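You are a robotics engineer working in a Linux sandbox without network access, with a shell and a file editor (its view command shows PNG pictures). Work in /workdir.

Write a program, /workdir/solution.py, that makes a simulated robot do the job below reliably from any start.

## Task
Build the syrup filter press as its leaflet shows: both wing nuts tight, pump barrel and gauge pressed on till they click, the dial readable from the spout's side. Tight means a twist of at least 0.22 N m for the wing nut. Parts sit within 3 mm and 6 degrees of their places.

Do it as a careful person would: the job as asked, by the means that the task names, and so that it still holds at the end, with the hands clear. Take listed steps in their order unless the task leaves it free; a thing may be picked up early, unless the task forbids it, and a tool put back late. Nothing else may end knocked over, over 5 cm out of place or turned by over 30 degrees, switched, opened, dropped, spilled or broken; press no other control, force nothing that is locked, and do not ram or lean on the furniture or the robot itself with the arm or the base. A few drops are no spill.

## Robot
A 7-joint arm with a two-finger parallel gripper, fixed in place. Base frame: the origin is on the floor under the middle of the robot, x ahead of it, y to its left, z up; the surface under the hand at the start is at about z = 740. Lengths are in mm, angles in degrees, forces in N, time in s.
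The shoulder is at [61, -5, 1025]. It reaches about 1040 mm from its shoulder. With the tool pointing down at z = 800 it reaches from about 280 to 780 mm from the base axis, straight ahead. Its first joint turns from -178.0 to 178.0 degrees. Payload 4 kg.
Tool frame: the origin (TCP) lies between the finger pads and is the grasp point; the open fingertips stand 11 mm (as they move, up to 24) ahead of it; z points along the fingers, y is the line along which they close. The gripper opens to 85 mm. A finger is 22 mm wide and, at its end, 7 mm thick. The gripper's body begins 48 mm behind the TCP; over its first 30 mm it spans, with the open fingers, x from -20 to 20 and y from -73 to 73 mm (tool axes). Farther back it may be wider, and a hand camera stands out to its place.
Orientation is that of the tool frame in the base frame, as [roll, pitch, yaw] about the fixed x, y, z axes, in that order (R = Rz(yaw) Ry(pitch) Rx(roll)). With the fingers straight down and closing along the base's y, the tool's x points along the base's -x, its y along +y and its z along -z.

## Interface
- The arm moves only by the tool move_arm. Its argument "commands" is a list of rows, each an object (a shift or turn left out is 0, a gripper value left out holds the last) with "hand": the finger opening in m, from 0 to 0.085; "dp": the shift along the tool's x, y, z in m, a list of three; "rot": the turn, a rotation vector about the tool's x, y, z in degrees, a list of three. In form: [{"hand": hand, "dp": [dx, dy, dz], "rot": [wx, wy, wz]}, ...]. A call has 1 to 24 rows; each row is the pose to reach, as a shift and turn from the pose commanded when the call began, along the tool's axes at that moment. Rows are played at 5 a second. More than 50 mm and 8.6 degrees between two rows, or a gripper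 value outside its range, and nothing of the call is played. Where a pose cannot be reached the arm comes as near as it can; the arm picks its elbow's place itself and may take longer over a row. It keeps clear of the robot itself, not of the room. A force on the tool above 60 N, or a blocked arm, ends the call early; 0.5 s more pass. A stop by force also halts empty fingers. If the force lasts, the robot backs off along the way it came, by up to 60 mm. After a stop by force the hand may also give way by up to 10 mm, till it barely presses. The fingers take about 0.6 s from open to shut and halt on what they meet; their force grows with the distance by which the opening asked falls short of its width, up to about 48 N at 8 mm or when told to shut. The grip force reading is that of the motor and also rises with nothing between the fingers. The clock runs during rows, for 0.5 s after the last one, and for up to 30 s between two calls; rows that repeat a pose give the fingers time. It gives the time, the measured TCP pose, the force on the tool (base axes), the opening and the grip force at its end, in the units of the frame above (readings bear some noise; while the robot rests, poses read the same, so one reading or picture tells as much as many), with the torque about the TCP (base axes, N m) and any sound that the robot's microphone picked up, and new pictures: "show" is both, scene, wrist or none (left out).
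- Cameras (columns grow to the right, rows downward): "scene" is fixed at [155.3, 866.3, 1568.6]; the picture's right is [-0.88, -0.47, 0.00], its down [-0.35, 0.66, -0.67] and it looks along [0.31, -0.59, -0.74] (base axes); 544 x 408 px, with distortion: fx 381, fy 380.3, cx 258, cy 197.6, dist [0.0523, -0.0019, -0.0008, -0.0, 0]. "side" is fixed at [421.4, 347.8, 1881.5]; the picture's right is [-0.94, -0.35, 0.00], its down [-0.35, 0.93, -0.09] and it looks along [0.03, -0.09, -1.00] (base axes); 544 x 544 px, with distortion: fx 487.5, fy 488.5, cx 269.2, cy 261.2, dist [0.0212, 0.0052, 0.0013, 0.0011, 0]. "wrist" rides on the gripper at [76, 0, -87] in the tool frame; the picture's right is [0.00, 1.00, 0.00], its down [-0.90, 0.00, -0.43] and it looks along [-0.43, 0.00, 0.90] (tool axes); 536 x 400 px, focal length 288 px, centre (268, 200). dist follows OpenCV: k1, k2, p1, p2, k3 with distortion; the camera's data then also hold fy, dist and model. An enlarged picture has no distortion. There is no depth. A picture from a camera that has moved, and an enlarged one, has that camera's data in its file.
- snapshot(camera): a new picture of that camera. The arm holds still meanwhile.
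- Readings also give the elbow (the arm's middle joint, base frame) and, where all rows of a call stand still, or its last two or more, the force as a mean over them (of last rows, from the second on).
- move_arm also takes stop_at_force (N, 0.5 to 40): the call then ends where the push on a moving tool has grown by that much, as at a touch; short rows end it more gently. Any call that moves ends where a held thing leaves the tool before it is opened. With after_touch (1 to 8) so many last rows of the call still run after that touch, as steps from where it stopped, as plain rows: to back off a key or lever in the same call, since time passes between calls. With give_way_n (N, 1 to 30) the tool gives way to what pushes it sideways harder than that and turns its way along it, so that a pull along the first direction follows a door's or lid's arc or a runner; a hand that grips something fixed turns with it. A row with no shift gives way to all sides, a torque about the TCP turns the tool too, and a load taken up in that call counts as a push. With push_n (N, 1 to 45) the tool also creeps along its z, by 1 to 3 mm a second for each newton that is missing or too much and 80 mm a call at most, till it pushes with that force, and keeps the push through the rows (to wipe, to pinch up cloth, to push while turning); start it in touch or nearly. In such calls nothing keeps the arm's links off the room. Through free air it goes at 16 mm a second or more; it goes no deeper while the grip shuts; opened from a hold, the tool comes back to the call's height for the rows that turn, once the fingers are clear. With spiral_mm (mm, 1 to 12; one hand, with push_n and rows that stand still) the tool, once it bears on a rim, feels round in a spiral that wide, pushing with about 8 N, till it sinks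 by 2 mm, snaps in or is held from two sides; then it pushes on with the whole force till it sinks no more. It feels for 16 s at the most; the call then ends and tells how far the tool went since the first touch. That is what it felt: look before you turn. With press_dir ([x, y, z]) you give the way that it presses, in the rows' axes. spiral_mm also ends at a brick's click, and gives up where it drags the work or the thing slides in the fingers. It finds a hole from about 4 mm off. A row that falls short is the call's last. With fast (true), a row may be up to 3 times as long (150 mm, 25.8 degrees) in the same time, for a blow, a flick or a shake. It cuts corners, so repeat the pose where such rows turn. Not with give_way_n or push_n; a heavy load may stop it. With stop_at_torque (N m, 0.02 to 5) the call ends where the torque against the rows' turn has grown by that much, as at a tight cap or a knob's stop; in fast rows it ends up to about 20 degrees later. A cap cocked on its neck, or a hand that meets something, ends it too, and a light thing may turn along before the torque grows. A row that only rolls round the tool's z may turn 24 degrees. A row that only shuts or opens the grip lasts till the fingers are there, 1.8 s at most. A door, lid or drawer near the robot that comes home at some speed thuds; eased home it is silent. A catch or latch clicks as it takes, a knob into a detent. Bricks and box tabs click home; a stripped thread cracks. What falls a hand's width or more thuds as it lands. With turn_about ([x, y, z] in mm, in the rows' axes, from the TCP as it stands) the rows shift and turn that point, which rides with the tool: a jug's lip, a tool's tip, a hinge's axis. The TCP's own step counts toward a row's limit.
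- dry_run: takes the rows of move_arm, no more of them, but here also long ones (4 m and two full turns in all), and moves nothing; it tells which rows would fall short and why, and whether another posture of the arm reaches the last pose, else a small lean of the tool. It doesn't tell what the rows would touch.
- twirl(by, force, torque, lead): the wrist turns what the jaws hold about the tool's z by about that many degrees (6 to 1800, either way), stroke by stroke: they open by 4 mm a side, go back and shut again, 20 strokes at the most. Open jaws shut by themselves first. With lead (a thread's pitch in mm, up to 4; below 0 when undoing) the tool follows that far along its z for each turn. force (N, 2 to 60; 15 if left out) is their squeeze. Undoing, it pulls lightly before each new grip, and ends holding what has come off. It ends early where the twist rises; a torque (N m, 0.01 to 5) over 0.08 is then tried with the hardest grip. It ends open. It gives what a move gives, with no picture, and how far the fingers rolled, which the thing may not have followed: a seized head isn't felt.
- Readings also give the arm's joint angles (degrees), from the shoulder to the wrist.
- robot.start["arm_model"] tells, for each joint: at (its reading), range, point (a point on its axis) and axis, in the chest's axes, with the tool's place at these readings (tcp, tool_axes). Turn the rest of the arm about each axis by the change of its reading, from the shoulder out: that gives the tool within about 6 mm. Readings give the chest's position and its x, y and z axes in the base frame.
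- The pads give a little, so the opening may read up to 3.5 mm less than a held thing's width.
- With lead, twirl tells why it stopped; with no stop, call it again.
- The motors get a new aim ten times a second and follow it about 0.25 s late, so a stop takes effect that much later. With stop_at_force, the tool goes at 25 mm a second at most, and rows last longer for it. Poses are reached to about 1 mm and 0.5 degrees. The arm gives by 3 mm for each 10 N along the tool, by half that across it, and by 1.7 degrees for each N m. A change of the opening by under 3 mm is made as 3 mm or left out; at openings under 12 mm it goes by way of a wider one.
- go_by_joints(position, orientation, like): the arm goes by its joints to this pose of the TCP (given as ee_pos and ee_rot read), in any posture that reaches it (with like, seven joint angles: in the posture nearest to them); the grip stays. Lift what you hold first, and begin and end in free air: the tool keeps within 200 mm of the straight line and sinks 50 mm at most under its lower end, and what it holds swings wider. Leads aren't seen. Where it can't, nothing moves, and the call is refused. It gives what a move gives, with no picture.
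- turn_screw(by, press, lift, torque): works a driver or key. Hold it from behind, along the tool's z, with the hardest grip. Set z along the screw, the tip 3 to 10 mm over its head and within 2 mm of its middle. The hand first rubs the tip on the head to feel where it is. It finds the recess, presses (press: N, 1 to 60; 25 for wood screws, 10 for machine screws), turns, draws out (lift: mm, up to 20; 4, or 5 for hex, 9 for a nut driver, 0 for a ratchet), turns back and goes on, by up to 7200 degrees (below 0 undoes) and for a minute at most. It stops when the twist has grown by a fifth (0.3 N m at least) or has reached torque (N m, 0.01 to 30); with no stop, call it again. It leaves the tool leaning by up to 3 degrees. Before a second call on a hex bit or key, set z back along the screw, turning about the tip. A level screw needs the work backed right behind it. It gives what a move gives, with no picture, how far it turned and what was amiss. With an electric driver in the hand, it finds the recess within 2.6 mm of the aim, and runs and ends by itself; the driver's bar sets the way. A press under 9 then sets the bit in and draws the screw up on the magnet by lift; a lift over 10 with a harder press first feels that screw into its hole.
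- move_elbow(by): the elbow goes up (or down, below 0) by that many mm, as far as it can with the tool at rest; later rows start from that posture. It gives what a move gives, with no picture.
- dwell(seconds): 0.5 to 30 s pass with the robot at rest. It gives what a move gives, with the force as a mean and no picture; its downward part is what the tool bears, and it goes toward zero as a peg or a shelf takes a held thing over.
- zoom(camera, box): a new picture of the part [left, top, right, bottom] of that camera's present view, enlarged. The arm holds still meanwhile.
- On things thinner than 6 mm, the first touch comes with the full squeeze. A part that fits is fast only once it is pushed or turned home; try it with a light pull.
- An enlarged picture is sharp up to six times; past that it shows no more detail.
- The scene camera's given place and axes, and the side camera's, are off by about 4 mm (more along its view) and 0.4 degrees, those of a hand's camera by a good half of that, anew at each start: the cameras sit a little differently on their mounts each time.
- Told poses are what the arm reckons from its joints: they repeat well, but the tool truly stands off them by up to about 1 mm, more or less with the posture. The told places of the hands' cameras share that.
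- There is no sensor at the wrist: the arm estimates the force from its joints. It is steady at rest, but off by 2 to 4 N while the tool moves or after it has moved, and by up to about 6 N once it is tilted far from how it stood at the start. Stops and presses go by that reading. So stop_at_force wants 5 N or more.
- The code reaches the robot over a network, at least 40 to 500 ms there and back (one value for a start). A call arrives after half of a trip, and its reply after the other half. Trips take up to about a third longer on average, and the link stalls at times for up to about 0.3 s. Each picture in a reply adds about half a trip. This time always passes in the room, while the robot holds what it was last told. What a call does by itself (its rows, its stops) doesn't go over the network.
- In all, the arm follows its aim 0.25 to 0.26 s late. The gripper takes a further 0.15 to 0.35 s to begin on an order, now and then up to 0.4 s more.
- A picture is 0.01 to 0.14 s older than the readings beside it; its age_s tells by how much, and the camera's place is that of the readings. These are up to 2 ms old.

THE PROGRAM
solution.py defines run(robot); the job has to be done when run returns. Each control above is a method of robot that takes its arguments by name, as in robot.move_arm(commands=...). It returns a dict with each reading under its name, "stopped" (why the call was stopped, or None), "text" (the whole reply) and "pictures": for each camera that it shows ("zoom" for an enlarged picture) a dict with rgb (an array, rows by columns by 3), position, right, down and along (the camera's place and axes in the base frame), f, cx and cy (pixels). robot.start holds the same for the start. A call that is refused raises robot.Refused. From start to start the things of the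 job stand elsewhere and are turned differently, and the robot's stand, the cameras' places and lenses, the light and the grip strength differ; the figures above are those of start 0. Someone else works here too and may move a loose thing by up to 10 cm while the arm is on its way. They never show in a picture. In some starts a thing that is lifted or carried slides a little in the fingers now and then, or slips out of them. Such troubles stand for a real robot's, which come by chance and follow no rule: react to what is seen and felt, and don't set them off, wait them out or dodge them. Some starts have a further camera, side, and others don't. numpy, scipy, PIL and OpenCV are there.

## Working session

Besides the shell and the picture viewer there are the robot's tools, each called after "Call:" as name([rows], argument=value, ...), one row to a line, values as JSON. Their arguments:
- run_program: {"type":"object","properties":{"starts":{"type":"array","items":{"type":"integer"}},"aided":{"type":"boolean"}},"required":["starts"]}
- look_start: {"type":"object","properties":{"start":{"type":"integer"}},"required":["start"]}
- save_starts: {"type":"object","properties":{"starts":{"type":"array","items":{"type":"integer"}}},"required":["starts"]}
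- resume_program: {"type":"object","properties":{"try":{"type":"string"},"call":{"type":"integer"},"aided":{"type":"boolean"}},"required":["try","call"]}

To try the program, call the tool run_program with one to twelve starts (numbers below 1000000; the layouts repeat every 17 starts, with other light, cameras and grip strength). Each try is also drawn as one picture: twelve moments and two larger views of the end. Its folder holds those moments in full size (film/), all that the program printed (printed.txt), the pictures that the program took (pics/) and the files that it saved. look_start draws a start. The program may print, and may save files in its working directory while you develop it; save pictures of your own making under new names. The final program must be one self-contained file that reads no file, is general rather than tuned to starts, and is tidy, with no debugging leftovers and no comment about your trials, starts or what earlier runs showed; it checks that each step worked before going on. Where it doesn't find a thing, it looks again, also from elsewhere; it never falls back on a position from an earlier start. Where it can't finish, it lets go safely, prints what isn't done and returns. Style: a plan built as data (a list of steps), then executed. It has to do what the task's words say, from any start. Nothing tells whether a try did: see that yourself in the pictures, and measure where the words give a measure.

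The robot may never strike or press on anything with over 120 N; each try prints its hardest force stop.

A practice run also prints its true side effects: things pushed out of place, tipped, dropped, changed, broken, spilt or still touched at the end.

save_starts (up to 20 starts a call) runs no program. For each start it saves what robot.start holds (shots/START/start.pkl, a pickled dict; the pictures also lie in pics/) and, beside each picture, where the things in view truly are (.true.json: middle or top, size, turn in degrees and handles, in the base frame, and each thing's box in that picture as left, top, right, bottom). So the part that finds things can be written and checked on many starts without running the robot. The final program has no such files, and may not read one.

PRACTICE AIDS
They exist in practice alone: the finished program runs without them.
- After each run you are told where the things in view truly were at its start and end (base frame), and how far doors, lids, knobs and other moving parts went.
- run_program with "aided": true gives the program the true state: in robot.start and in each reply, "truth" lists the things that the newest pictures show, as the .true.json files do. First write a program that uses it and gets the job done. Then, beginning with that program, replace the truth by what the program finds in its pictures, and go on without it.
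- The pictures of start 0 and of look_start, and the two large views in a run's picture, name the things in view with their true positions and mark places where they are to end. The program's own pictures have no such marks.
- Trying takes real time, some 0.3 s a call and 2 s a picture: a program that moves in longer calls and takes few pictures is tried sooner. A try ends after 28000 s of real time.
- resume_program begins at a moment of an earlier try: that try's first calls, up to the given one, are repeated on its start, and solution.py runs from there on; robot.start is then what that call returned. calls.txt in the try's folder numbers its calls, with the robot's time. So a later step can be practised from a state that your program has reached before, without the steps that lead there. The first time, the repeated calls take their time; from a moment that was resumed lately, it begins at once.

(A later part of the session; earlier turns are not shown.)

```bash
cd /workdir && ls && wc -l src/*.py && cat build.sh && cat src/a_base.py src/b_shapes.py
```

```text
blob.py
blob_.py
build.sh
cal.pkl
dev.py
e1.py
e2.py
e3.py
e4.py
e5.py
e6.py
fits.pkl
kin0.py
kv.py
lib0.py
mont.py
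pics
prof.py
runs
shots
solution.py
src
src_old1
start0
t1.py
t_cal.py
t_close.py
t_col.py
t_col2.py
t_dbg.py
t_dbg2.py
t_dbg3.py
t_find.py
t_fit.py
t_near.py
t_plan.py
t_shape.py
t_sum.py
t_view.py
tab.py
v
x_dev.py
   86 src/a_base.py
  231 src/b_shapes.py
   58 src/c_kin.py
  154 src/d_pic.py
  172 src/e_find.py
  107 src/f_arm.py
  163 src/g_plan.py
  167 src/h_job.py
 1138 total
#!/bin/bash
# usage: build.sh [extra files]
cd /workdir; cat src/*.py "$@" > solution.py; python3 -c "import ast;ast.parse(open('solution.py').read())"
"""Builds the syrup filter press: finds the parts with the hand camera, then works through PLAN."""
from dataclasses import dataclass
from functools import cache

import cv2
import numpy as np
from scipy.spatial import ConvexHull
from scipy.spatial.transform import Rotation

# Lengths are in mm and angles in degrees. A pose is a 4 x 4 matrix in the base frame.

UP = np.array([0.0, 0.0, 1.0])


class Trouble(Exception):
    """A step did not work out; it may be tried again."""


# ---------------------------------------------------------------- poses

def pose(place=(0, 0, 0), turn=None):
    result = np.eye(4)
    result[:3, 3] = place
    if turn is not None:
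        result[:3, :3] = turn
    return result


def shift(x=0.0, y=0.0, z=0.0):
    return pose((x, y, z))


def spin(x=0.0, y=0.0, z=0.0):
    """A turn by a rotation vector."""
    return pose(turn=Rotation.from_rotvec([x, y, z], degrees=True).as_matrix())


def inverse(frame):
    return pose(-frame[:3, :3].T @ frame[:3, 3], frame[:3, :3].T)


def carry(frame, points):
    return np.asarray(points, float) @ frame[:3, :3].T + frame[:3, 3]


def turn_of(frame):
    return Rotation.from_matrix(frame[:3, :3]).as_rotvec(degrees=True)


def heading(vector):
    return np.degrees(np.arctan2(vector[1], vector[0]))


def angle(a, b):
    return np.degrees(np.arccos(np.clip(unit(a) @ unit(b), -1, 1)))


def wrap(degrees):
    return (degrees + 180) % 360 - 180


def length(vector):
    return np.sqrt(np.einsum("...i,...i", vector, vector))


def unit(vector):
    return np.asarray(vector, float) / np.maximum(length(vector), 1e-9)[..., None]


def between(a, b, share):
    """The pose at that share of the way from a to b."""
    turn = spin(*share * turn_of(inverse(a) @ b))
    return pose(a[:3, 3] + share * (b[:3, 3] - a[:3, 3]), (a @ turn)[:3, :3])


def downward(place, yaw, lean=0.0):
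    """A tool pose with the camera's side toward yaw; a lean above 0 raises that side."""
    return pose(place) @ spin(z=yaw) @ spin(y=-lean) @ spin(x=180)


MAP_CORNER, MAP_SIZE = np.array([-300, -800]), (1400, 1900)


def cells(points):
    """Where points lie in a map of the table with one cell for each square millimetre."""
    return np.clip(np.rint(points[..., :2]).astype(np.int32) - MAP_CORNER, 0, np.array(MAP_SIZE) - 1)


# ---------------------------------------------------------------- shapes

def ring(radius, z, at=(0, 0), count=None):
    turns = np.linspace(0, 2 * np.pi, count or int(np.clip(4 * radius, 20, 56)), endpoint=False)
    return np.c_[at[0] + radius * np.cos(turns), at[1] + radius * np.sin(turns), np.full(len(turns), z)]


def block(xs, ys, zs):
    return np.array([(x, y, z) for x in xs for y in ys for z in zs], float)


def turned(profile, at=(0, 0)):
    """Corners of a round body from its (radius, z) profile."""
    count = len(ring(max(radius for radius, _ in profile), 0))
    return np.vstack([ring(radius, z, at, count) for radius, z in profile])


def spread_along(a, b, spacing):
    count = max(1, round(length(b - a) / spacing))
    return a + (np.arange(count)[:, None] + 0.5) / count * (b - a)


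class Solid:
    """A convex body of one colour."""

    def __init__(self, colour, corners):
        self.colour, self.corners = colour, np.asarray(corners, float)
        self.hull = ConvexHull(self.corners)
        self.planes = np.unique(self.hull.equations.round(4), axis=0)
        self.hull_points = np.vstack([self.corners, self.scatter(int(self.hull.area / 1000) + 1)[0]])

    def edges(self, spacing):
        """Rows of: a point on an edge, the edge's direction, and the normals of its two faces."""
        normals = self.hull.equations[:, :3]
        for face, (corners, neighbours) in enumerate(zip(self.hull.simplices, self.hull.neighbors)):
            for opposite, other in enumerate(neighbours):
                if other > face and normals[face] @ normals[other] < 0.99999:
                    a, b = self.corners[np.delete(corners, opposite)]
                    for point in spread_along(a, b, spacing):
                        yield np.r_[point, unit(b - a), normals[face], normals[other]]

    def skin(self, spacing):
        """Points all over the surface."""
        found = []
        for a, b, c in self.corners[self.hull.simplices]:
            count = int(max(length(b - a), length(c - a), length(c - b)) / spacing) + 1
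            u, v = np.mgrid[:count + 1, :count + 1].reshape(2, -1, 1) / count
            found.append((a + u * (b - a) + v * (c - a))[(u + v)[:, 0] < 1.001])
        found = np.vstack(found)
        return found[np.unique(np.round(found / spacing * 1.5), axis=0, return_index=True)[1]]

    def scatter(self, count):
        """Evenly scattered points on the surface, and their normals."""
        a, b, c = self.corners[self.hull.simplices.T]
        areas = np.cumsum(length(np.cross(b - a, c - a)))
        faces = np.searchsorted(areas, (np.arange(count) + 0.5) / count * areas[-1])
        u, v = (np.arange(count) * np.array([[0.7549], [0.5698]]) % 1)[..., None]
        points = a[faces] + np.sqrt(u) * ((1 - v) * (b - a)[faces] + v * (c - a)[faces])
        return points, self.hull.equations[faces, :3]

    def hides(self, eye, points, slack):
        """Which of the points lie behind this body (grown by slack) as seen from the eye."""
        start = self.planes[:, :3] @ eye + self.planes[:, 3] - slack
        rate = (points - eye) @ self.planes[:, :3].T + 1e-9
        crossing = -start / rate
        enter = np.where(rate < 0, crossing, 0).max(1)
        return enter < np.where(rate > 0, crossing, 1).min(1).clip(max=1)

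    def tops(self, frame, places):
        """The height of this body's top over each place, or 0 beside it."""
        planes = self.planes @ inverse(frame)
        rise = planes[:, 2] + 1e-7
        levels = -(places @ planes[:, :2].T + planes[:, 3]) / rise
        top = levels[..., rise > 0].min(-1)
        return np.where(top >= levels[..., rise < 0].max(-1), top, 0)


class Shape:
    """Convex bodies, with marks on their level faces: (colour, closed outline, +1 on top or -1 below)."""

    def __init__(self, solids, marks=(), spacing=1.5):
        self.solids, self.marks = [Solid(*solid) for solid in solids], marks
        rows = [row for solid in self.solids for row in solid.edges(spacing)]
        for _, outline, side in marks:
            for a, b in zip(outline, np.roll(outline, 1, 0)):
                rows += [np.r_[point, unit(b - a), side * UP, side * UP] for point in spread_along(a, b, spacing)]
        self.edges = np.array(rows).reshape(-1, 4, 3)
        facing = (self.edges[:, 2] * self.edges[:, 3]).sum(1)
        self.sharp = (facing < 0.85) | (facing > 0.999999)
        self.corners = np.vstack([solid.corners for solid in self.solids])
        self.middle = (self.corners.min(0) + self.corners.max(0)) / 2
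        self.radius = length(self.corners - self.middle).max()

    @cache
    def skin(self, spacing):
        return np.vstack([solid.skin(spacing) for solid in self.solids])

    @cache
    def patches(self):
        """For each colour: points on the faces of that colour, and their normals scaled by the area around them."""
        found, total = {}, sum(solid.hull.area for solid in self.solids)
        for solid in self.solids:
            count = int(60 + (400 + self.radius ** 2 / 25) * solid.hull.area / total)
            points, normals = solid.scatter(count)
            colours = np.full(count, solid.colour)
            for colour, outline, side in self.marks:
                rim = ConvexHull(outline[:, :2]).equations
                inside = (points[:, :2] @ rim[:, :2].T + rim[:, 2]).max(1) < 0
                colours = np.where(inside & (np.abs(points[:, 2] - outline[0, 2]) < 0.01), colour, colours)
            for point, normal, colour in zip(points, normals, colours):
                if colour and not self.hides(point + 0.6 * normal, point[None] + 0.5 * normal, 0)[0]:
                    found.setdefault(str(colour), []).append([point, normal * solid.hull.area / count])
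        return {colour: np.float32(rows).transpose(1, 0, 2) for colour, rows in found.items()}

    def hides(self, eye, points, slack):
        return np.any([solid.hides(eye, points, slack) for solid in self.solids], axis=0)

    def outline(self, eye):
        """Points and directions of the edges that show from the eye."""
        points, directions = self.edges[:, 0], self.edges[:, 1]
        faces = np.einsum("nij,nj->ni", self.edges[:, 2:], unit(eye - points))
        shown = (faces.max(1) > 0) & (self.sharp | (faces.min(1) <= 0))
        shown[shown] = ~self.hides(eye, points[shown], -0.15)
        return points[shown], directions[shown]


# Each part's frame has its origin under its middle and z up, as it sits in the finished press.
# The stand's x points to the spout's end, and the spout is on its -y side.
ROD_X, ROD_TOP, BLOCK_TOP = 66.0, 138.0, 50.0
GAUGE_X, PUMP_X = 23.0, -21.0
PLATE_WIDTH = 58.0
NEEDLE = 225.0  # where the gauge's needle points when the dial reads from -y
THICKNESS = {"pad": 5.0, "frame": 12.0, "waffle": 12.0, "head": 15.0}


def plate(kind, colour, solids=(), window=None):
    top = THICKNESS[kind]
    marks = []
    for z, side in ((top, 1), (0, -1)):
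        marks += [(None, ring(5, z, (x, 0)), side) for x in (-ROD_X, ROD_X)]
        if window:
            marks.append((None, block(*window, [z])[[0, 1, 3, 2]], side))
    return Shape([(colour, block((-77.5, 77.5), (-29, 29), (0, top))), *solids], marks, 2.5)


def wing(side):
    profile = [(7, 1), (11.5, 2), (19, 12.1), (19, 23), (11.2, 23), (6.5, 11)]
    return [(side * x, y, z) for x, z in profile for y in (-2.25, 2.25)]


def tent_half(foot):
    """One half of the leaflet, which stands like a tent."""
    return [(x, y + layer, z) for x in (-210, 210) for y, z in ((foot, 0), (56, 265)) for layer in (-0.5, 0.5)]


def tray(depth, posts):
    """A tray with two rails across it, and posts given as (radius, top, x)."""
    walls = [block((-170, 170), (side * 124, side * 130), (0, depth)) for side in (-1, 1)]
    walls += [block((side * 164, side * 170), (-130, 130), (0, depth)) for side in (-1, 1)]
    rails = [block((-163, 163), (y - 4, y + 4), (6, 18)) for y in (-97, 13)]
    posts = [turned([(radius, 6), (radius, top)], (x, 88)) for radius, top, x in posts]
    return Shape([("wood", corners) for corners in [block((-169, 169), (-129, 129), (0, 6)), *walls, *rails, *posts]],
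                 spacing=5.0)


SHAPES = {
    "pad tray": tray(18, [(3.5, 18, 19), (3.5, 18, 109)]),
    "plate tray": tray(20, [(3.5, 18, -114), (18, 31, 75)]),
    "leaflet": Shape([("paper", tent_half(-96)), (None, tent_half(96))], spacing=5.0),
    "stand": Shape([("green", block((-89.7, 89.7), (-54.8, 54.8), (0, 10))),
                    ("green", block((-77.5, 77.5), (-28.5, 28.5), (10, BLOCK_TOP))),
                    *[(None, turned([(4, BLOCK_TOP), (4, ROD_TOP - 1.5), (3, ROD_TOP)], (x, 0))) for x in (-ROD_X, ROD_X)],
                    ("brass", carry(shift(45, 0, 35) @ spin(x=90), turned([(4, 29), (4, 53)])))], spacing=2.5),
    "pad": plate("pad", "white"),
    "frame": plate("frame", "grey", window=((-49, 49), (-20, 20))),
    "waffle": plate("waffle", "black"),
    "head": plate("head", "green", [("brass", turned([(3.85, 15), (3.85, 25.5), (2.8, 27.3)], (GAUGE_X, 0))),
                                    ("brass", turned([(6.85, 15), (6.85, 24.6), (5.55, 26.4)], (PUMP_X, 0)))]),
    "nut": Shape([("brass", turned([(9, 0), (9, 11)])), ("brass", wing(1)), ("brass", wing(-1))],
                 [(None, ring(4.4, 11), 1), (None, ring(4.4, 0), -1)], 1.0),
    "gauge": Shape([("brass", turned([(8, 0), (8, 15)])), (None, turned([(18, 15), (18, 27.5), (16, 29)]))],
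                   [("white", ring(15.9, 29), 1)]),
    "barrel": Shape([("brass", turned([(16.9, 0), (16.9, 12.5)])), ("grey", turned([(16.4, 12.5), (16.4, 80)]))],
                    [("black", ring(12.5, 80), 1)]),
    "plunger": Shape([("pale", turned([(12, 0), (12, 10)])), (None, turned([(4, 10), (4, 78)])),
                      ("pale", turned([(12, 51), (12, 61)])),
                      ("red", turned([(10, 77), (15, 83), (15, 98), (10, 104)]))]),
}


def fingertip(width):
    """How far the fingertips stand ahead of the TCP at this opening."""
    return np.sqrt(57 ** 2 - (width / 2 - 6) ** 2) - 32.7


def finger_pair(width, profile, layer):
    """Two mirrored bodies from an (x, z) profile at the fingertip, between two distances from the gripping face."""
    return [(None, [(end * x, side * (width / 2 + y), fingertip(width) + z)
                    for x, z in profile for end in (-1, 1) for y in layer]) for side in (-1, 1)]


def pad_profile(margin=0.0):
    turns = np.radians(np.linspace(0, 90, 7))
    return [(11 + margin, -37.5), *zip(6 + margin + 5 * np.cos(turns), 5 * np.sin(turns) - 5)]


def finger_pads(width):
    """The two finger pads, rubber and backing, in the tool frame."""
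    return Shape(finger_pair(width, pad_profile(), (0, 1.5)) + finger_pair(width, pad_profile(), (1.5, 6.6)), spacing=1.0)


@cache
def fingers(width, stroke=0.0, margin=0.0):
    """The room that the fingers need to close to this width from stroke further out, with a margin sideways."""
    return Shape(finger_pair(width, pad_profile(margin), (0, stroke / 2 + 7 + margin))
                 + finger_pair(width, [(8 + margin, -38), (8 + margin, -7)], (0, stroke / 2 + 14 + margin)), spacing=50)


@cache
def hand(width, near=False):
    """Behind the fingers: their links and the gripper's body, and unless near is set, the camera and the wrist."""
    half, tip = width / 2, fingertip(width)
    links = [(half, tip - 38), (half + 15, tip - 33), (half + 32, tip - 45), (64 + width / 8.5, tip - 82),
             (64 + width / 8.5, -100), (10, -100), (10, -70)]
    bodies = [[(x, side * y, z) for x in (-19.5, 19.5) for y, z in links] for side in (-1, 1)]
    bodies += [block((-20, 20), (-45, 45), (-100, -48)), turned([(38, -135), (38, -97)]),
               block((-57, -20), (-20, 20), (-114, -77)), block((63, 101), (-15, 15), (-135, -75)),
               block((0, 80), (-47, 47), (-162, -133)), turned([(46, -360), (46, -135)])]
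    return Shape([(None, corners) for corners in (bodies[:3] if near else bodies)], spacing=50)
```

```bash
cd /workdir && cat src/c_kin.py src/d_pic.py
```

```text
# ---------------------------------------------------------------- the arm's joints

class Chain:
    """Forward and inverse kinematics from the robot's arm model, for many poses at once."""

    def __init__(self, start):
        model = start["arm_model"]
        chest = pose(start["chest position"], np.transpose(start["chest axes"]))
        self.at = np.array(model["at"])
        self.low, self.high = np.transpose(model["range"])
        self.low[5] = 0.0  # the wrist always bends the same way
        self.points = carry(chest, model["point"])
        self.axes = unit(np.array(model["axis"]) @ chest[:3, :3].T)
        self.tool = chest @ pose(model["tcp"], Rotation.from_matrix(np.transpose(model["tool_axes"])).as_matrix())
        self.foot = self.points[0] * [1, 1, 0]

    def forward(self, joints):
        """Tool poses, and a point and the direction of each joint's axis."""
        joints = np.atleast_2d(joints)
        frames = np.tile(np.eye(4), (len(joints), 1, 1))
        step = frames.copy()
        points, axes = [], []
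        for point, axis, turn in zip(self.points, self.axes, np.radians(joints - self.at).T):
            points.append(frames[:, :3, :3] @ point + frames[:, :3, 3])
            axes.append(frames[:, :3, :3] @ axis)
            step[:, :3, :3] = Rotation.from_rotvec(turn[:, None] * axis).as_matrix()
            step[:, :3, 3] = point - step[:, :3, :3] @ point
            frames = frames @ step
        return frames @ self.tool, np.stack(points, 1), np.stack(axes, 1)

    def solve(self, tools, swivel=0.0):
        """Joint angles with the third joint at swivel, and how far each set is from its limits."""
        tools = np.reshape(tools, (-1, 4, 4))
        wrists = tools[:, :3, 3] - 310 * tools[:, :3, 2] - self.foot
        bearing = np.degrees(np.arctan2(wrists[:, 1], wrists[:, 0]))
        joints = np.tile([0.0, 35, swivel, 85, 0, 60, 0], (len(tools), 1))
        joints[:, 0] = bearing + 0.7 * swivel
        joints[:, 6] = np.degrees(np.arctan2(tools[:, 1, 1], tools[:, 0, 1])) + 90 - bearing
        free = [0, 1, 3, 4, 5, 6]
        for _ in range(40):
            reached, points, axes = self.forward(joints)
            turn = Rotation.from_matrix(tools[:, :3, :3] @ reached[:, :3, :3].transpose(0, 2, 1)).as_rotvec()
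            miss = np.hstack([(tools - reached)[:, :3, 3] / 300, turn])
            if np.abs(miss).max() < 2e-4:
                break
            levers = np.cross(axes, reached[:, None, :3, 3] - points) / 300
            slopes = np.concatenate([levers, axes], 2)[:, free]
            normal = slopes @ slopes.transpose(0, 2, 1) + 1e-3 * np.eye(6)
            step = np.degrees(np.linalg.solve(normal, slopes @ miss[..., None])[..., 0])
            joints[:, free] += step / np.maximum(1, np.abs(step).max(1, keepdims=True) / 25)
            joints[:, 3] = np.maximum(joints[:, 3], 3)
            flipped = joints[:, 5] < 0
            joints[flipped, 4:] = joints[flipped, 4:] * [1, -1, 1] + [180, 0, 180]
        joints = wrap(joints)
        margin = np.minimum(joints - self.low, self.high - joints).min(1)
        return joints, np.where(length(miss) < 0.005, margin, -99.0)


# ---------------------------------------------------------------- pictures

# Each colour's range of: brightness, red against green, and blue against green; as logarithms, beside the table's.
COLOURS = {"white": ((0.2, -0.38, 0.32), (2.0, -0.12, 0.68)), "paper": ((-3.0, -0.8, 0.24), (2.0, -0.13, 0.75)),
           "pale": ((-0.3, -0.38, 0.25), (2.0, -0.1, 0.68)), "grey": ((-0.8, -0.38, 0.28), (0.85, -0.1, 0.68)),
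           "black": ((-3.0, -0.42, 0.3), (0.0, -0.1, 0.75)), "green": ((-2.0, -0.78, 0.15), (0.8, -0.42, 0.5)),
           "red": ((-3.0, 0.4, -0.1), (0.5, 3.0, 0.8)), "brass": ((-2.0, -0.15, -3.0), (1.0, 0.3, -0.12)),
           "wood": ((-1.0, -0.18, 0.08), (0.8, 0.04, 0.3)), "bare": ((-1.5, -0.2, -0.17), (1.2, 0.14, 0.32))}
NEUTRAL = {"white", "pale", "grey", "black"}
EMPTY, HIDDEN, PLAIN = 100, 101, 102


class Picture:
    """A picture of the hand camera, with the camera's pose and whatever stood in its way."""

    def __init__(self, data, camera, screens=()):
        self.rgb, self.f = data["rgb"], data["f"]
        self.centre, self.size = np.array([data["cx"], data["cy"]]) - 0.5, np.array(self.rgb.shape[1::-1])
        self.camera, self.screens = camera, list(screens)
        red, green, blue = cv2.split(cv2.GaussianBlur(self.rgb.astype(np.float32), (0, 0), 0.8))
        total = red + green + blue + 60
        self.tones = cv2.merge([np.log(total), 4 * (red - green) / total, 2 * (red + green - 2 * blue) / total])
        self.hues = np.log(cv2.merge([green + 6, (red + 6) / (green + 6), (blue + 6) / (green + 6)]))

    def project(self, points):
        local = carry(inverse(self.camera), points)
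        return self.centre + self.f * local[..., :2] / np.maximum(local[..., 2:], 1), local[..., 2]

    def ground(self, pixels, level):
        """Where the lines of sight through the pixels meet this level."""
        rays = np.c_[(pixels - self.centre) / self.f, np.ones(len(pixels))] @ self.camera[:3, :3].T
        return self.camera[:3, 3] + rays * (level - self.camera[2, 3]) / np.minimum(rays[:, 2:], -0.05)

    def coloured(self, colour):
        return cv2.inRange(self.hues, *COLOURS[colour]) > 0

    def paint(self, canvas, points, value):
        """Fills the convex outline of the points."""
        pixels, depth = self.project(points)
        if (depth > 10).any():
            cv2.fillConvexPoly(canvas, cv2.convexHull(np.rint(pixels[depth > 10]).astype(np.int32)), value)

    def drawing(self, shape, frame):
        """Per pixel: the number in COLOURS of the shape's colour there, or one of EMPTY, HIDDEN and PLAIN."""
        canvas, numbers = np.full(self.rgb.shape[:2], EMPTY, np.uint8), {name: n for n, name in enumerate(COLOURS)}
        bodies = [(carry(frame, solid.hull_points), numbers.get(solid.colour, PLAIN)) for solid in shape.solids]
        bodies += [(carry(place, solid.hull_points), HIDDEN) for other, place, _ in self.screens for solid in other.solids]
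        for points, value in sorted(bodies, key=lambda body: body[0][:, 2].mean()):
            self.paint(canvas, points, value)
        marked, eye = canvas.copy(), carry(inverse(frame), self.camera[:3, 3])
        for colour, outline, side in shape.marks:
            if side * (eye[2] - outline[0, 2]) > 0:
                self.paint(marked, carry(frame, outline), numbers.get(colour, PLAIN))
        return np.where(canvas == HIDDEN, canvas, marked)

    def evidence(self, colour):
        """1 where the picture has the colour, -1 where it has not, and 0 where a known thing may account for it."""
        mimics = {None, "paper", colour} | (NEUTRAL if colour in NEUTRAL else set())
        known = np.zeros(self.rgb.shape[:2], np.uint8)
        for shape, frame, _ in self.screens:
            for solid in shape.solids:
                if solid.colour in mimics:
                    self.paint(known, carry(frame, solid.hull_points), 1)
        result = (2 * self.coloured(colour) - 1).astype(np.float32) * (1 - cv2.dilate(known, np.ones((7, 7))))
        result[[0, -1]] = result[:, [0, -1]] = 0
        return result

    def shows(self, points):
        """Which points are inside the picture and not behind the hand or what it holds."""
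        pixels, _ = self.project(points)
        shown = np.all((pixels > 3) & (pixels < self.size - 4), axis=1)
        for shape, frame, slack in self.screens:
            back = inverse(frame)
            shown[shown] = ~shape.hides(carry(back, self.camera[:3, 3]), carry(back, points[shown]), slack)
        return shown


def sample(image, pixels):
    pixels = pixels.astype(np.float32)
    return cv2.remap(image, pixels[..., 0], pixels[..., 1], cv2.INTER_LINEAR, borderMode=cv2.BORDER_REPLICATE)


# ---------------------------------------------------------------- fitting a shape to the edges in pictures

def nudge(step):
    return pose(step[:3]) @ spin(*step[3:])


def search_lines(shape, frame, picture, offsets):
    """Across each visible edge point: the point, the way across, and the strength of the edges met."""
    points, directions = shape.outline(carry(inverse(frame), picture.camera[:3, 3]))
    points, directions = carry(frame, points), directions @ frame[:3, :3].T
    sight = unit(points - picture.camera[:3, 3])
    across = np.cross(sight, directions)
    usable = picture.shows(points) & (length(across) > 0.25)
    if not usable.any():
        return np.zeros((0, 3)), np.zeros((0, 3)), np.zeros((0, len(offsets)))
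    points, across, sight = points[usable], unit(across[usable]), sight[usable]
    pixels, depth = picture.project(points[:, None] + offsets[:, None] * across[:, None])
    tangent = unit(picture.project(points + np.cross(across, sight))[0] - picture.project(points)[0])[:, None]
    normal = tangent[..., ::-1] * [1, -1]
    change = sum(sample(picture.tones, pixels + along * tangent + normal)
                 - sample(picture.tones, pixels + along * tangent - normal) for along in (-1.5, 0, 1.5)) / 3
    strength = length(change)
    peak = np.zeros(strength.shape, bool)
    peak[:, 1:-1] = (strength[:, 1:-1] >= strength[:, :-2]) & (strength[:, 1:-1] > strength[:, 2:])
    return points, across, peak * (strength ** 2 / (strength ** 2 + 0.08 ** 2))


def nearest_peaks(strength, offsets, width):
    """For each place on each line: the edge that draws it most, and how strongly."""
    order = np.argsort(-strength, axis=1)[:, :8]
    places, weights = offsets[order], np.take_along_axis(strength, order, 1)
    pull = weights[:, None] * np.exp(-0.5 * ((offsets[:, None] - places[:, None]) / width) ** 2)
    best = pull.argmax(2)
    return np.take_along_axis(places, best, 1), pull.max(2)


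def fit(shape, guess, pictures, doubt, axes=np.eye(4), reach=6.0):
    """The pose near guess whose edges best meet those in the pictures, and the share of edges met.

    doubt is how far the guess may be off: three shifts and three turns in the given axes.
    """
    doubt = np.maximum(doubt, 1e-3)
    pivot = pose(carry(guess, shape.middle), axes[:3, :3])
    random = np.random.default_rng(0)
    moved, frame, quality = np.zeros(6), guess, 0.0
    fine = max(0.25, 0.7 * min(length(pivot[:3, 3] - picture.camera[:3, 3]) / picture.f for picture in pictures))
    for span, starts, scatter in ((reach, 60, 1.0), (reach / 2, 30, 0.4), (5 * fine, 1, 0), (4 * fine, 1, 0)):
        span = max(span, 4 * fine)
        offsets = np.linspace(-span, span, 81)
        points, across, strength = map(np.vstack, zip(*[search_lines(shape, frame, p, offsets) for p in pictures]))
        if len(points) < 15:
            return frame, 0.0
        levers = points - pivot[:3, 3] - axes[:3, :3] @ moved[:3]
        slopes = np.hstack([across @ axes[:3, :3], np.radians(np.cross(levers, across) @ axes[:3, :3])])
        steps = random.normal(size=(starts, 6)) * doubt * scatter
        steps[0] = 0
        lines = np.arange(len(points))
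        for width in np.geomspace(max(span / 5, fine), max(span / 20, fine), 3):
            places, pull = nearest_peaks(strength, offsets, width)
            stiffness = 8 * (width / doubt) ** 2
            for _ in range(5):
                spot = np.clip(np.rint((steps @ slopes.T + span) * 40 / span).astype(int), 0, 80)
                weights = pull[lines, spot]
                normal = (weights[:, None] * slopes.T) @ slopes + np.diag(stiffness)
                aim = (weights * places[lines, spot]) @ slopes - stiffness * moved
                steps = np.linalg.solve(normal, aim[..., None])[..., 0]
        best = np.argmax(weights.sum(1) - 4 * (((moved + steps) / doubt) ** 2).sum(1))
        moved, quality = moved + steps[best], weights[best].mean()
        frame = pivot @ nudge(moved) @ inverse(pivot) @ guess
    return frame, quality
```

```bash
cd /workdir && cat src/e_find.py src/f_arm.py
```

```text
# ---------------------------------------------------------------- finding a thing in pictures

UPRIGHT, LYING, OVERTURNED, ABOUT = np.eye(4), spin(x=90), spin(x=180), spin(z=180)
LEANING = [spin(y=30), spin(x=40)]
ATTITUDES = {"pad": [UPRIGHT, *LEANING], "frame": [UPRIGHT, LYING, *LEANING], "waffle": [UPRIGHT, LYING, *LEANING],
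             "head": [UPRIGHT, LYING, *LEANING], "nut": [UPRIGHT, LYING, OVERTURNED, spin(y=53)],
             "gauge": [UPRIGHT, LYING, OVERTURNED, spin(x=56)], "barrel": [UPRIGHT, LYING, OVERTURNED],
             "plunger": [UPRIGHT, LYING]}
# The turns that leave a thing looking nearly the same.
TWINS = {"stand": [ABOUT], "head": [ABOUT, shift(z=15) @ OVERTURNED, shift(z=15) @ OVERTURNED @ ABOUT]}


def table_hue(pictures):
    """The colour of the table top, which is the yellowest large surface in view."""
    hues = np.vstack([picture.hues[::4, ::4].reshape(-1, 3) for picture in pictures])
    return np.median(hues[(hues[:, 2] < -0.38) & (hues[:, 1] < 0.35)], axis=0)


def level_axes(frame):
    """Axes with z up and x along the thing's own x, or across its axis if it lies on its side."""
    x = frame[:3, 0] if abs(frame[2, 2]) > 0.85 else np.cross(frame[:3, 2], UP)
    return spin(z=heading(x))


def agreement(shape, frame, pictures):
    """Three shares: of the shape's pixels in the right colour, of the shape that shows, and of bare wood around it."""
    right, drawn, bare, around, shown = 0, 1e-9, 1, 1, 0.0
    for picture in pictures:
        drawing = picture.drawing(shape, frame)
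        inner = cv2.erode(drawing, np.ones((3, 3))) == cv2.dilate(drawing, np.ones((3, 3)))
        for number, colour in enumerate(COLOURS):
            pixels = inner & (drawing == number)
            if pixels.any():
                right += cv2.dilate(np.uint8(picture.coloured(colour)), np.ones((3, 3)))[pixels].sum()
                drawn += pixels.sum()
        own = np.uint8((drawing != EMPTY) & (drawing != HIDDEN))
        band = (cv2.dilate(own, np.ones((21, 21))) > cv2.dilate(own, np.ones((7, 7)))) & (drawing == EMPTY)
        bare, around = bare + picture.coloured("bare")[band].sum(), around + band.sum()
        shown = shown | picture.shows(carry(frame, shape.skin(20))) if np.ndim(shown) else picture.shows(carry(frame, shape.skin(20)))
    return right / drawn, np.mean(shown), bare / around


def likeness(shape, frame, pictures):
    colours, shown, bare = agreement(shape, frame, pictures)
    return colours ** 3 * min(1, 1.25 * shown) ** 2 * min(1, 1.25 * bare)


def dial_up(frame, picture):
    """The gauge's pose turned about its axis as its red needle shows; None if the needle does not show."""
    turns = np.arange(0, 360, 1.0)
    spokes = np.array([ring(radius, 29.2, count=360) for radius in np.arange(5, 11.5, 0.5)])
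    redness = sample(picture.hues, picture.project(carry(frame, spokes))[0])[..., 1]
    redness = np.median(redness - np.median(redness), axis=0)
    offsets = wrap(turns - turns[redness.argmax()])
    weights = np.maximum(0, redness - redness.max() / 3) * (np.abs(offsets) < 20)
    if redness.max() > 0.12 and angle(frame[:3, 2], picture.camera[:3, 3] - frame[:3, 3]) < 65:
        return frame @ spin(z=turns[redness.argmax()] + np.average(offsets, weights=weights) - NEEDLE)
    return None


def tray_guesses(plates, table):
    """The tray poses that put the most of these plates into its slots."""
    frames = np.array([pose([*plate.middle[:2], table]) @ spin(z=heading(plate.frame[:3, 0]) + turn) @ shift(slot, 42)
                       for plate in plates for turn in (90, -90) for slot in (-132, -44, 44, 132)])
    corners = frames[:, :2] @ np.array([[170, 130, 0, 1], [-170, 130, 0, 1]]).T
    same = np.abs(corners[:, None] - corners).max((2, 3)) < 25
    distinct = ~np.tril(same, -1).any(1)
    return frames[distinct & (same.sum(1) >= same.sum(1).max() - 1)]


class Search:
    """Looks for one kind of thing: first by its colours, then by its edges."""

    def __init__(self, kind, pictures, table):
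        self.kind, self.shape, self.pictures, self.table = kind, SHAPES[kind], pictures, table
        self.random, self.evidence = np.random.default_rng(0), {}
        for picture in pictures:
            maps = {colour: picture.evidence(colour) for colour in self.shape.patches()}
            floor = np.minimum(0, np.max(list(maps.values()), axis=0))  # one of its colours may hide another
            for colour, (_, normals) in self.shape.patches().items():
                blur = 0.4 * np.sqrt(length(normals).mean()) / self.pixel_size(picture)
                self.evidence[picture, colour] = cv2.GaussianBlur(np.maximum(maps[colour], floor), (0, 0), blur)

    def pixel_size(self, picture):
        return (picture.camera[2, 3] - self.table) / picture.f

    def near(self, place):
        """The pictures that may show a thing at this place."""
        return [picture for picture in self.pictures
                if np.all(np.abs(picture.project(place)[0] - picture.size / 2)
                          < picture.size / 2 + self.shape.radius / self.pixel_size(picture))]

    def blobs(self, allowed):
        """Patches of the thing's colours of about the right size, as (colour, picture, pixel, place)."""
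        found = []
        for (picture, colour), evidence in self.evidence.items():
            _, _, stats, middles = cv2.connectedComponentsWithStats(np.uint8(evidence > 0.2))
            expected = length(self.shape.patches()[colour][1]).sum() / 4
            sizes = stats[1:, cv2.CC_STAT_AREA] * self.pixel_size(picture) ** 2 / expected
            found += [(abs(np.log(size)), colour, picture, pixel, place)
                      for size, pixel, place in zip(sizes, middles[1:], picture.ground(middles[1:], self.table + 20))
                      if 0.08 < size < 6 and allowed(place)]
        kept = []
        for _, colour, *blob in sorted(found, key=lambda blob: blob[0]):
            others = [other[3] for other in kept if other[0] == colour]
            if len(others) < 12 and all(length(other - blob[2]) > 0.4 * self.shape.radius for other in others):
                kept.append((colour, *blob))
        return kept

    def explained(self, frames, pictures):
        """For each pose, the number of pixels in the right colour, less that in a wrong one."""
        total = np.zeros(len(frames))
        for picture in pictures:
            local = (inverse(picture.camera) @ frames).astype(np.float32)
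            eyes = -np.einsum("nij,ni->nj", local[:, :3, :3], local[:, :3, 3])
            column, row = picture.centre.tolist()
            for colour, (points, normals) in self.shape.patches().items():
                x, y, z = (local[:, :3, :3] @ points.T + local[:, :3, 3:]).transpose(1, 0, 2)
                scale = np.float32(picture.f) / np.maximum(z, 20)
                areas = np.maximum(0, eyes @ normals.T - (points * normals).sum(1)) * scale * scale * scale / picture.f
                values = cv2.remap(self.evidence[picture, colour], column + scale * x, row + scale * y, cv2.INTER_LINEAR)
                total += np.einsum("ij,ij->i", areas, values)
        return total

    def rough(self, colour, picture, pixel, attitude, pictures):
        """The best pose in this attitude with that colour near the pixel, by colours alone, and what it explains."""
        shape, random = self.shape, self.random
        points, normals = shape.patches()[colour]
        centred = attitude @ pose(-np.average(points, 0, np.maximum(1e-6, normals @ attitude[2, :3])))
        height = self.table + 8 * (self.kind in ATTITUDES) - carry(centred, shape.corners)[:, 2].min()
        best = np.array([[*picture.ground(pixel[None], height)[0, :2], 0.0]])
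        for count, stray, turn in ((300, 0.2, 360), (160, 0.2, 20), (120, 0.1, 10), (80, 0.05, 5), (60, 0.02, 2)):
            trials = best[random.integers(len(best), size=count)]
            trials = np.vstack([best, trials + random.normal(size=(count, 3)) * [*[stray * shape.radius] * 2, turn]])
            frames = np.tile(np.eye(4), (len(trials), 1, 1))
            frames[:, :3, :3] = Rotation.from_euler("z", trials[:, 2:], degrees=True).as_matrix()
            frames[:, :3, 3] = np.c_[trials[:, :2], np.full(len(trials), height)]
            areas = self.explained(frames @ centred, pictures)
            order = np.argsort(-areas)
            best = trials[order[:count // 20]]
        return frames[order[0]] @ centred, areas[order[0]]

    def guesses(self, allowed):
        """Rough poses that the colours suggest, the most promising first."""
        found = []
        for colour, picture, pixel, place in self.blobs(allowed):
            pictures = self.near(place)
            tries = [self.rough(colour, picture, pixel, attitude, pictures)
                     for attitude in ATTITUDES.get(self.kind, [UPRIGHT])]
            most = max(area for _, area in tries)
            found += [(likeness(self.shape, frame, pictures) * area / most, frame) for frame, area in tries
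                      if area > 0.6 * most > 0 and allowed(carry(frame, self.shape.middle))]
        found.sort(key=lambda guess: -guess[0])
        return [frame for promise, frame in found[:8] if promise > 0.25 * found[0][0]]

    def sharpened(self, frame):
        """The pose fitted to the edges, after its merit."""
        shape, stray = self.shape, np.clip(self.shape.radius / 15, 2, 8)
        pictures, axes = self.near(carry(frame, shape.middle)), level_axes(frame)
        doubt = np.array([stray, stray, 6, 6, 6, 6] if self.kind in ATTITUDES else [stray, stray, 0.5, 0.1, 0.1, 3])
        frame = fit(shape, frame, pictures, doubt, axes, reach=2.5 * stray)[0]
        frame = max((frame @ twin for twin in [UPRIGHT, *TWINS.get(self.kind, [])]),
                    key=lambda twin: agreement(shape, twin, pictures)[0])
        frame, edges = fit(shape, frame, pictures, doubt / 2, axes, reach=stray)
        return edges * likeness(shape, frame, pictures), frame, (edges, *agreement(shape, frame, pictures))

    def best(self, guesses):
        """The merit and the pose of the best of these guesses."""
        self.results = [self.sharpened(frame) for frame in guesses]
        return max(self.results, key=lambda result: result[0], default=(0.0, None, None))


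# ---------------------------------------------------------------- the arm

class Arm:
    """The robot's controls, in terms of poses."""

    def __init__(self, robot):
        self.robot, self.reading, self.chain = robot, dict(robot.start), Chain(robot.start)
        self.opening, self.aim = self.width, self.tool
        first = robot.start["pictures"]["wrist"]
        axes = Rotation.from_matrix(np.transpose([first["right"], first["down"], first["along"]])).as_matrix()
        self.view = Picture(first, pose(first["position"], axes))
        self.mount = inverse(self.tool) @ self.view.camera

    @property
    def tool(self):
        return pose(self.reading["ee_pos"], Rotation.from_euler("xyz", self.reading["ee_rot"], degrees=True).as_matrix())

    @property
    def width(self):
        return float(np.clip(self.reading["width"], 0, 85))

    @property
    def joints(self):
        return np.array(self.reading["joint angles"])

    @property
    def force(self):
        return np.array(self.reading["contact_force"])

    def call(self, control, **arguments):
        reply = getattr(self.robot, control)(**arguments)
        self.reading.update(reply)
        if control != "zoom":
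            self.aim = self.tool
        return reply

    def rows(self, steps, **options):
        """Plays poses given in the present tool frame; returns why the arm stopped early, if it did."""
        commands = [{"hand": self.opening / 1000, "dp": list(step[:3, 3] / 1000), "rot": list(turn_of(step))}
                    for step in steps]
        return self.call("move_arm", commands=commands, **options)["stopped"]

    def move(self, *poses, stride=40.0, rest=2, **options):
        """Goes through the poses in straight lines; returns why the arm stopped early, if it did.

        Half of what the last move missed by is made up for.
        """
        path = [between(self.aim, self.tool, 0.5)]
        for goal in poses:
            last = path[-1]
            count = int(max(length((goal - last)[:3, 3]) / stride, length(turn_of(inverse(last) @ goal)) / 8)) + 1
            path += [between(last, goal, (row + 1) / count) for row in range(count)]
        path += [path[-1]] * rest
        for first in range(0, len(path) - 1, 24):
            stopped = self.rows(inverse(path[first]) @ np.array(path[first + 1:first + 25]), **options)
            if stopped:
                return stopped
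        self.aim = path[-1]
        return None

    def grip(self, opening):
        self.opening = float(np.clip(opening, 0, 85))
        self.rows([np.eye(4)])

    def swing(self, joints):
        """Goes to these joint angles along a straight line in joint space."""
        start = self.joints
        pieces = int(abs(joints[0] - start[0]) / 60) + 1
        for aim in np.linspace(start, joints, pieces + 1)[1:]:
            path = self.chain.forward(np.linspace(self.joints, aim, 9))[0]
            orientation = Rotation.from_matrix(path[-1, :3, :3]).as_euler("xyz", degrees=True)
            try:
                stopped = self.call("go_by_joints", position=list(path[-1, :3, 3]), orientation=list(orientation),
                                    like=list(aim))["stopped"]
            except self.robot.Refused:
                stopped = self.move(*path[1:])
            if stopped:
                raise Trouble(f"the arm was stopped on its way: {stopped}")

    def snap(self, points, screens=()):
        """An enlarged picture that takes in these points."""
        self.view.camera = self.tool @ self.mount
        size = self.view.size
        pixels = np.clip(self.view.project(points)[0], 0, size)
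        low, high = pixels.min(0) - 14, pixels.max(0) + 14
        half = np.clip(((high - low) / size).max(), 1 / 6, 1) * size / 2
        middle = np.clip((low + high) / 2, half, size - half)
        return self.zoom(np.r_[middle - half, middle + half], screens)

    def zoom(self, box, screens=()):
        data = self.call("zoom", camera="wrist", box=[float(side) for side in box])["pictures"]["zoom"]
        width = round(self.width)
        own = [(fingers(width), self.tool, 1.0), (hand(width, True), self.tool, 2.0)]
        return Picture(data, self.tool @ self.mount, [*own, *screens])

    def calibrate(self):
        """Finds how the camera sits on its mount from where it sees the open fingers."""
        pads = finger_pads(85.2)
        pictures = [self.snap(carry(self.tool, solid.corners)) for solid in pads.solids[2:]]
        for picture in pictures:
            picture.screens = []
        seen, quality = fit(pads, self.tool, pictures, [4, 4, 4, 1.5, 1.5, 1.5], self.tool, reach=10)
        if quality > 0.7:
            self.mount = inverse(seen) @ pictures[0].camera
        return quality > 0.7
```

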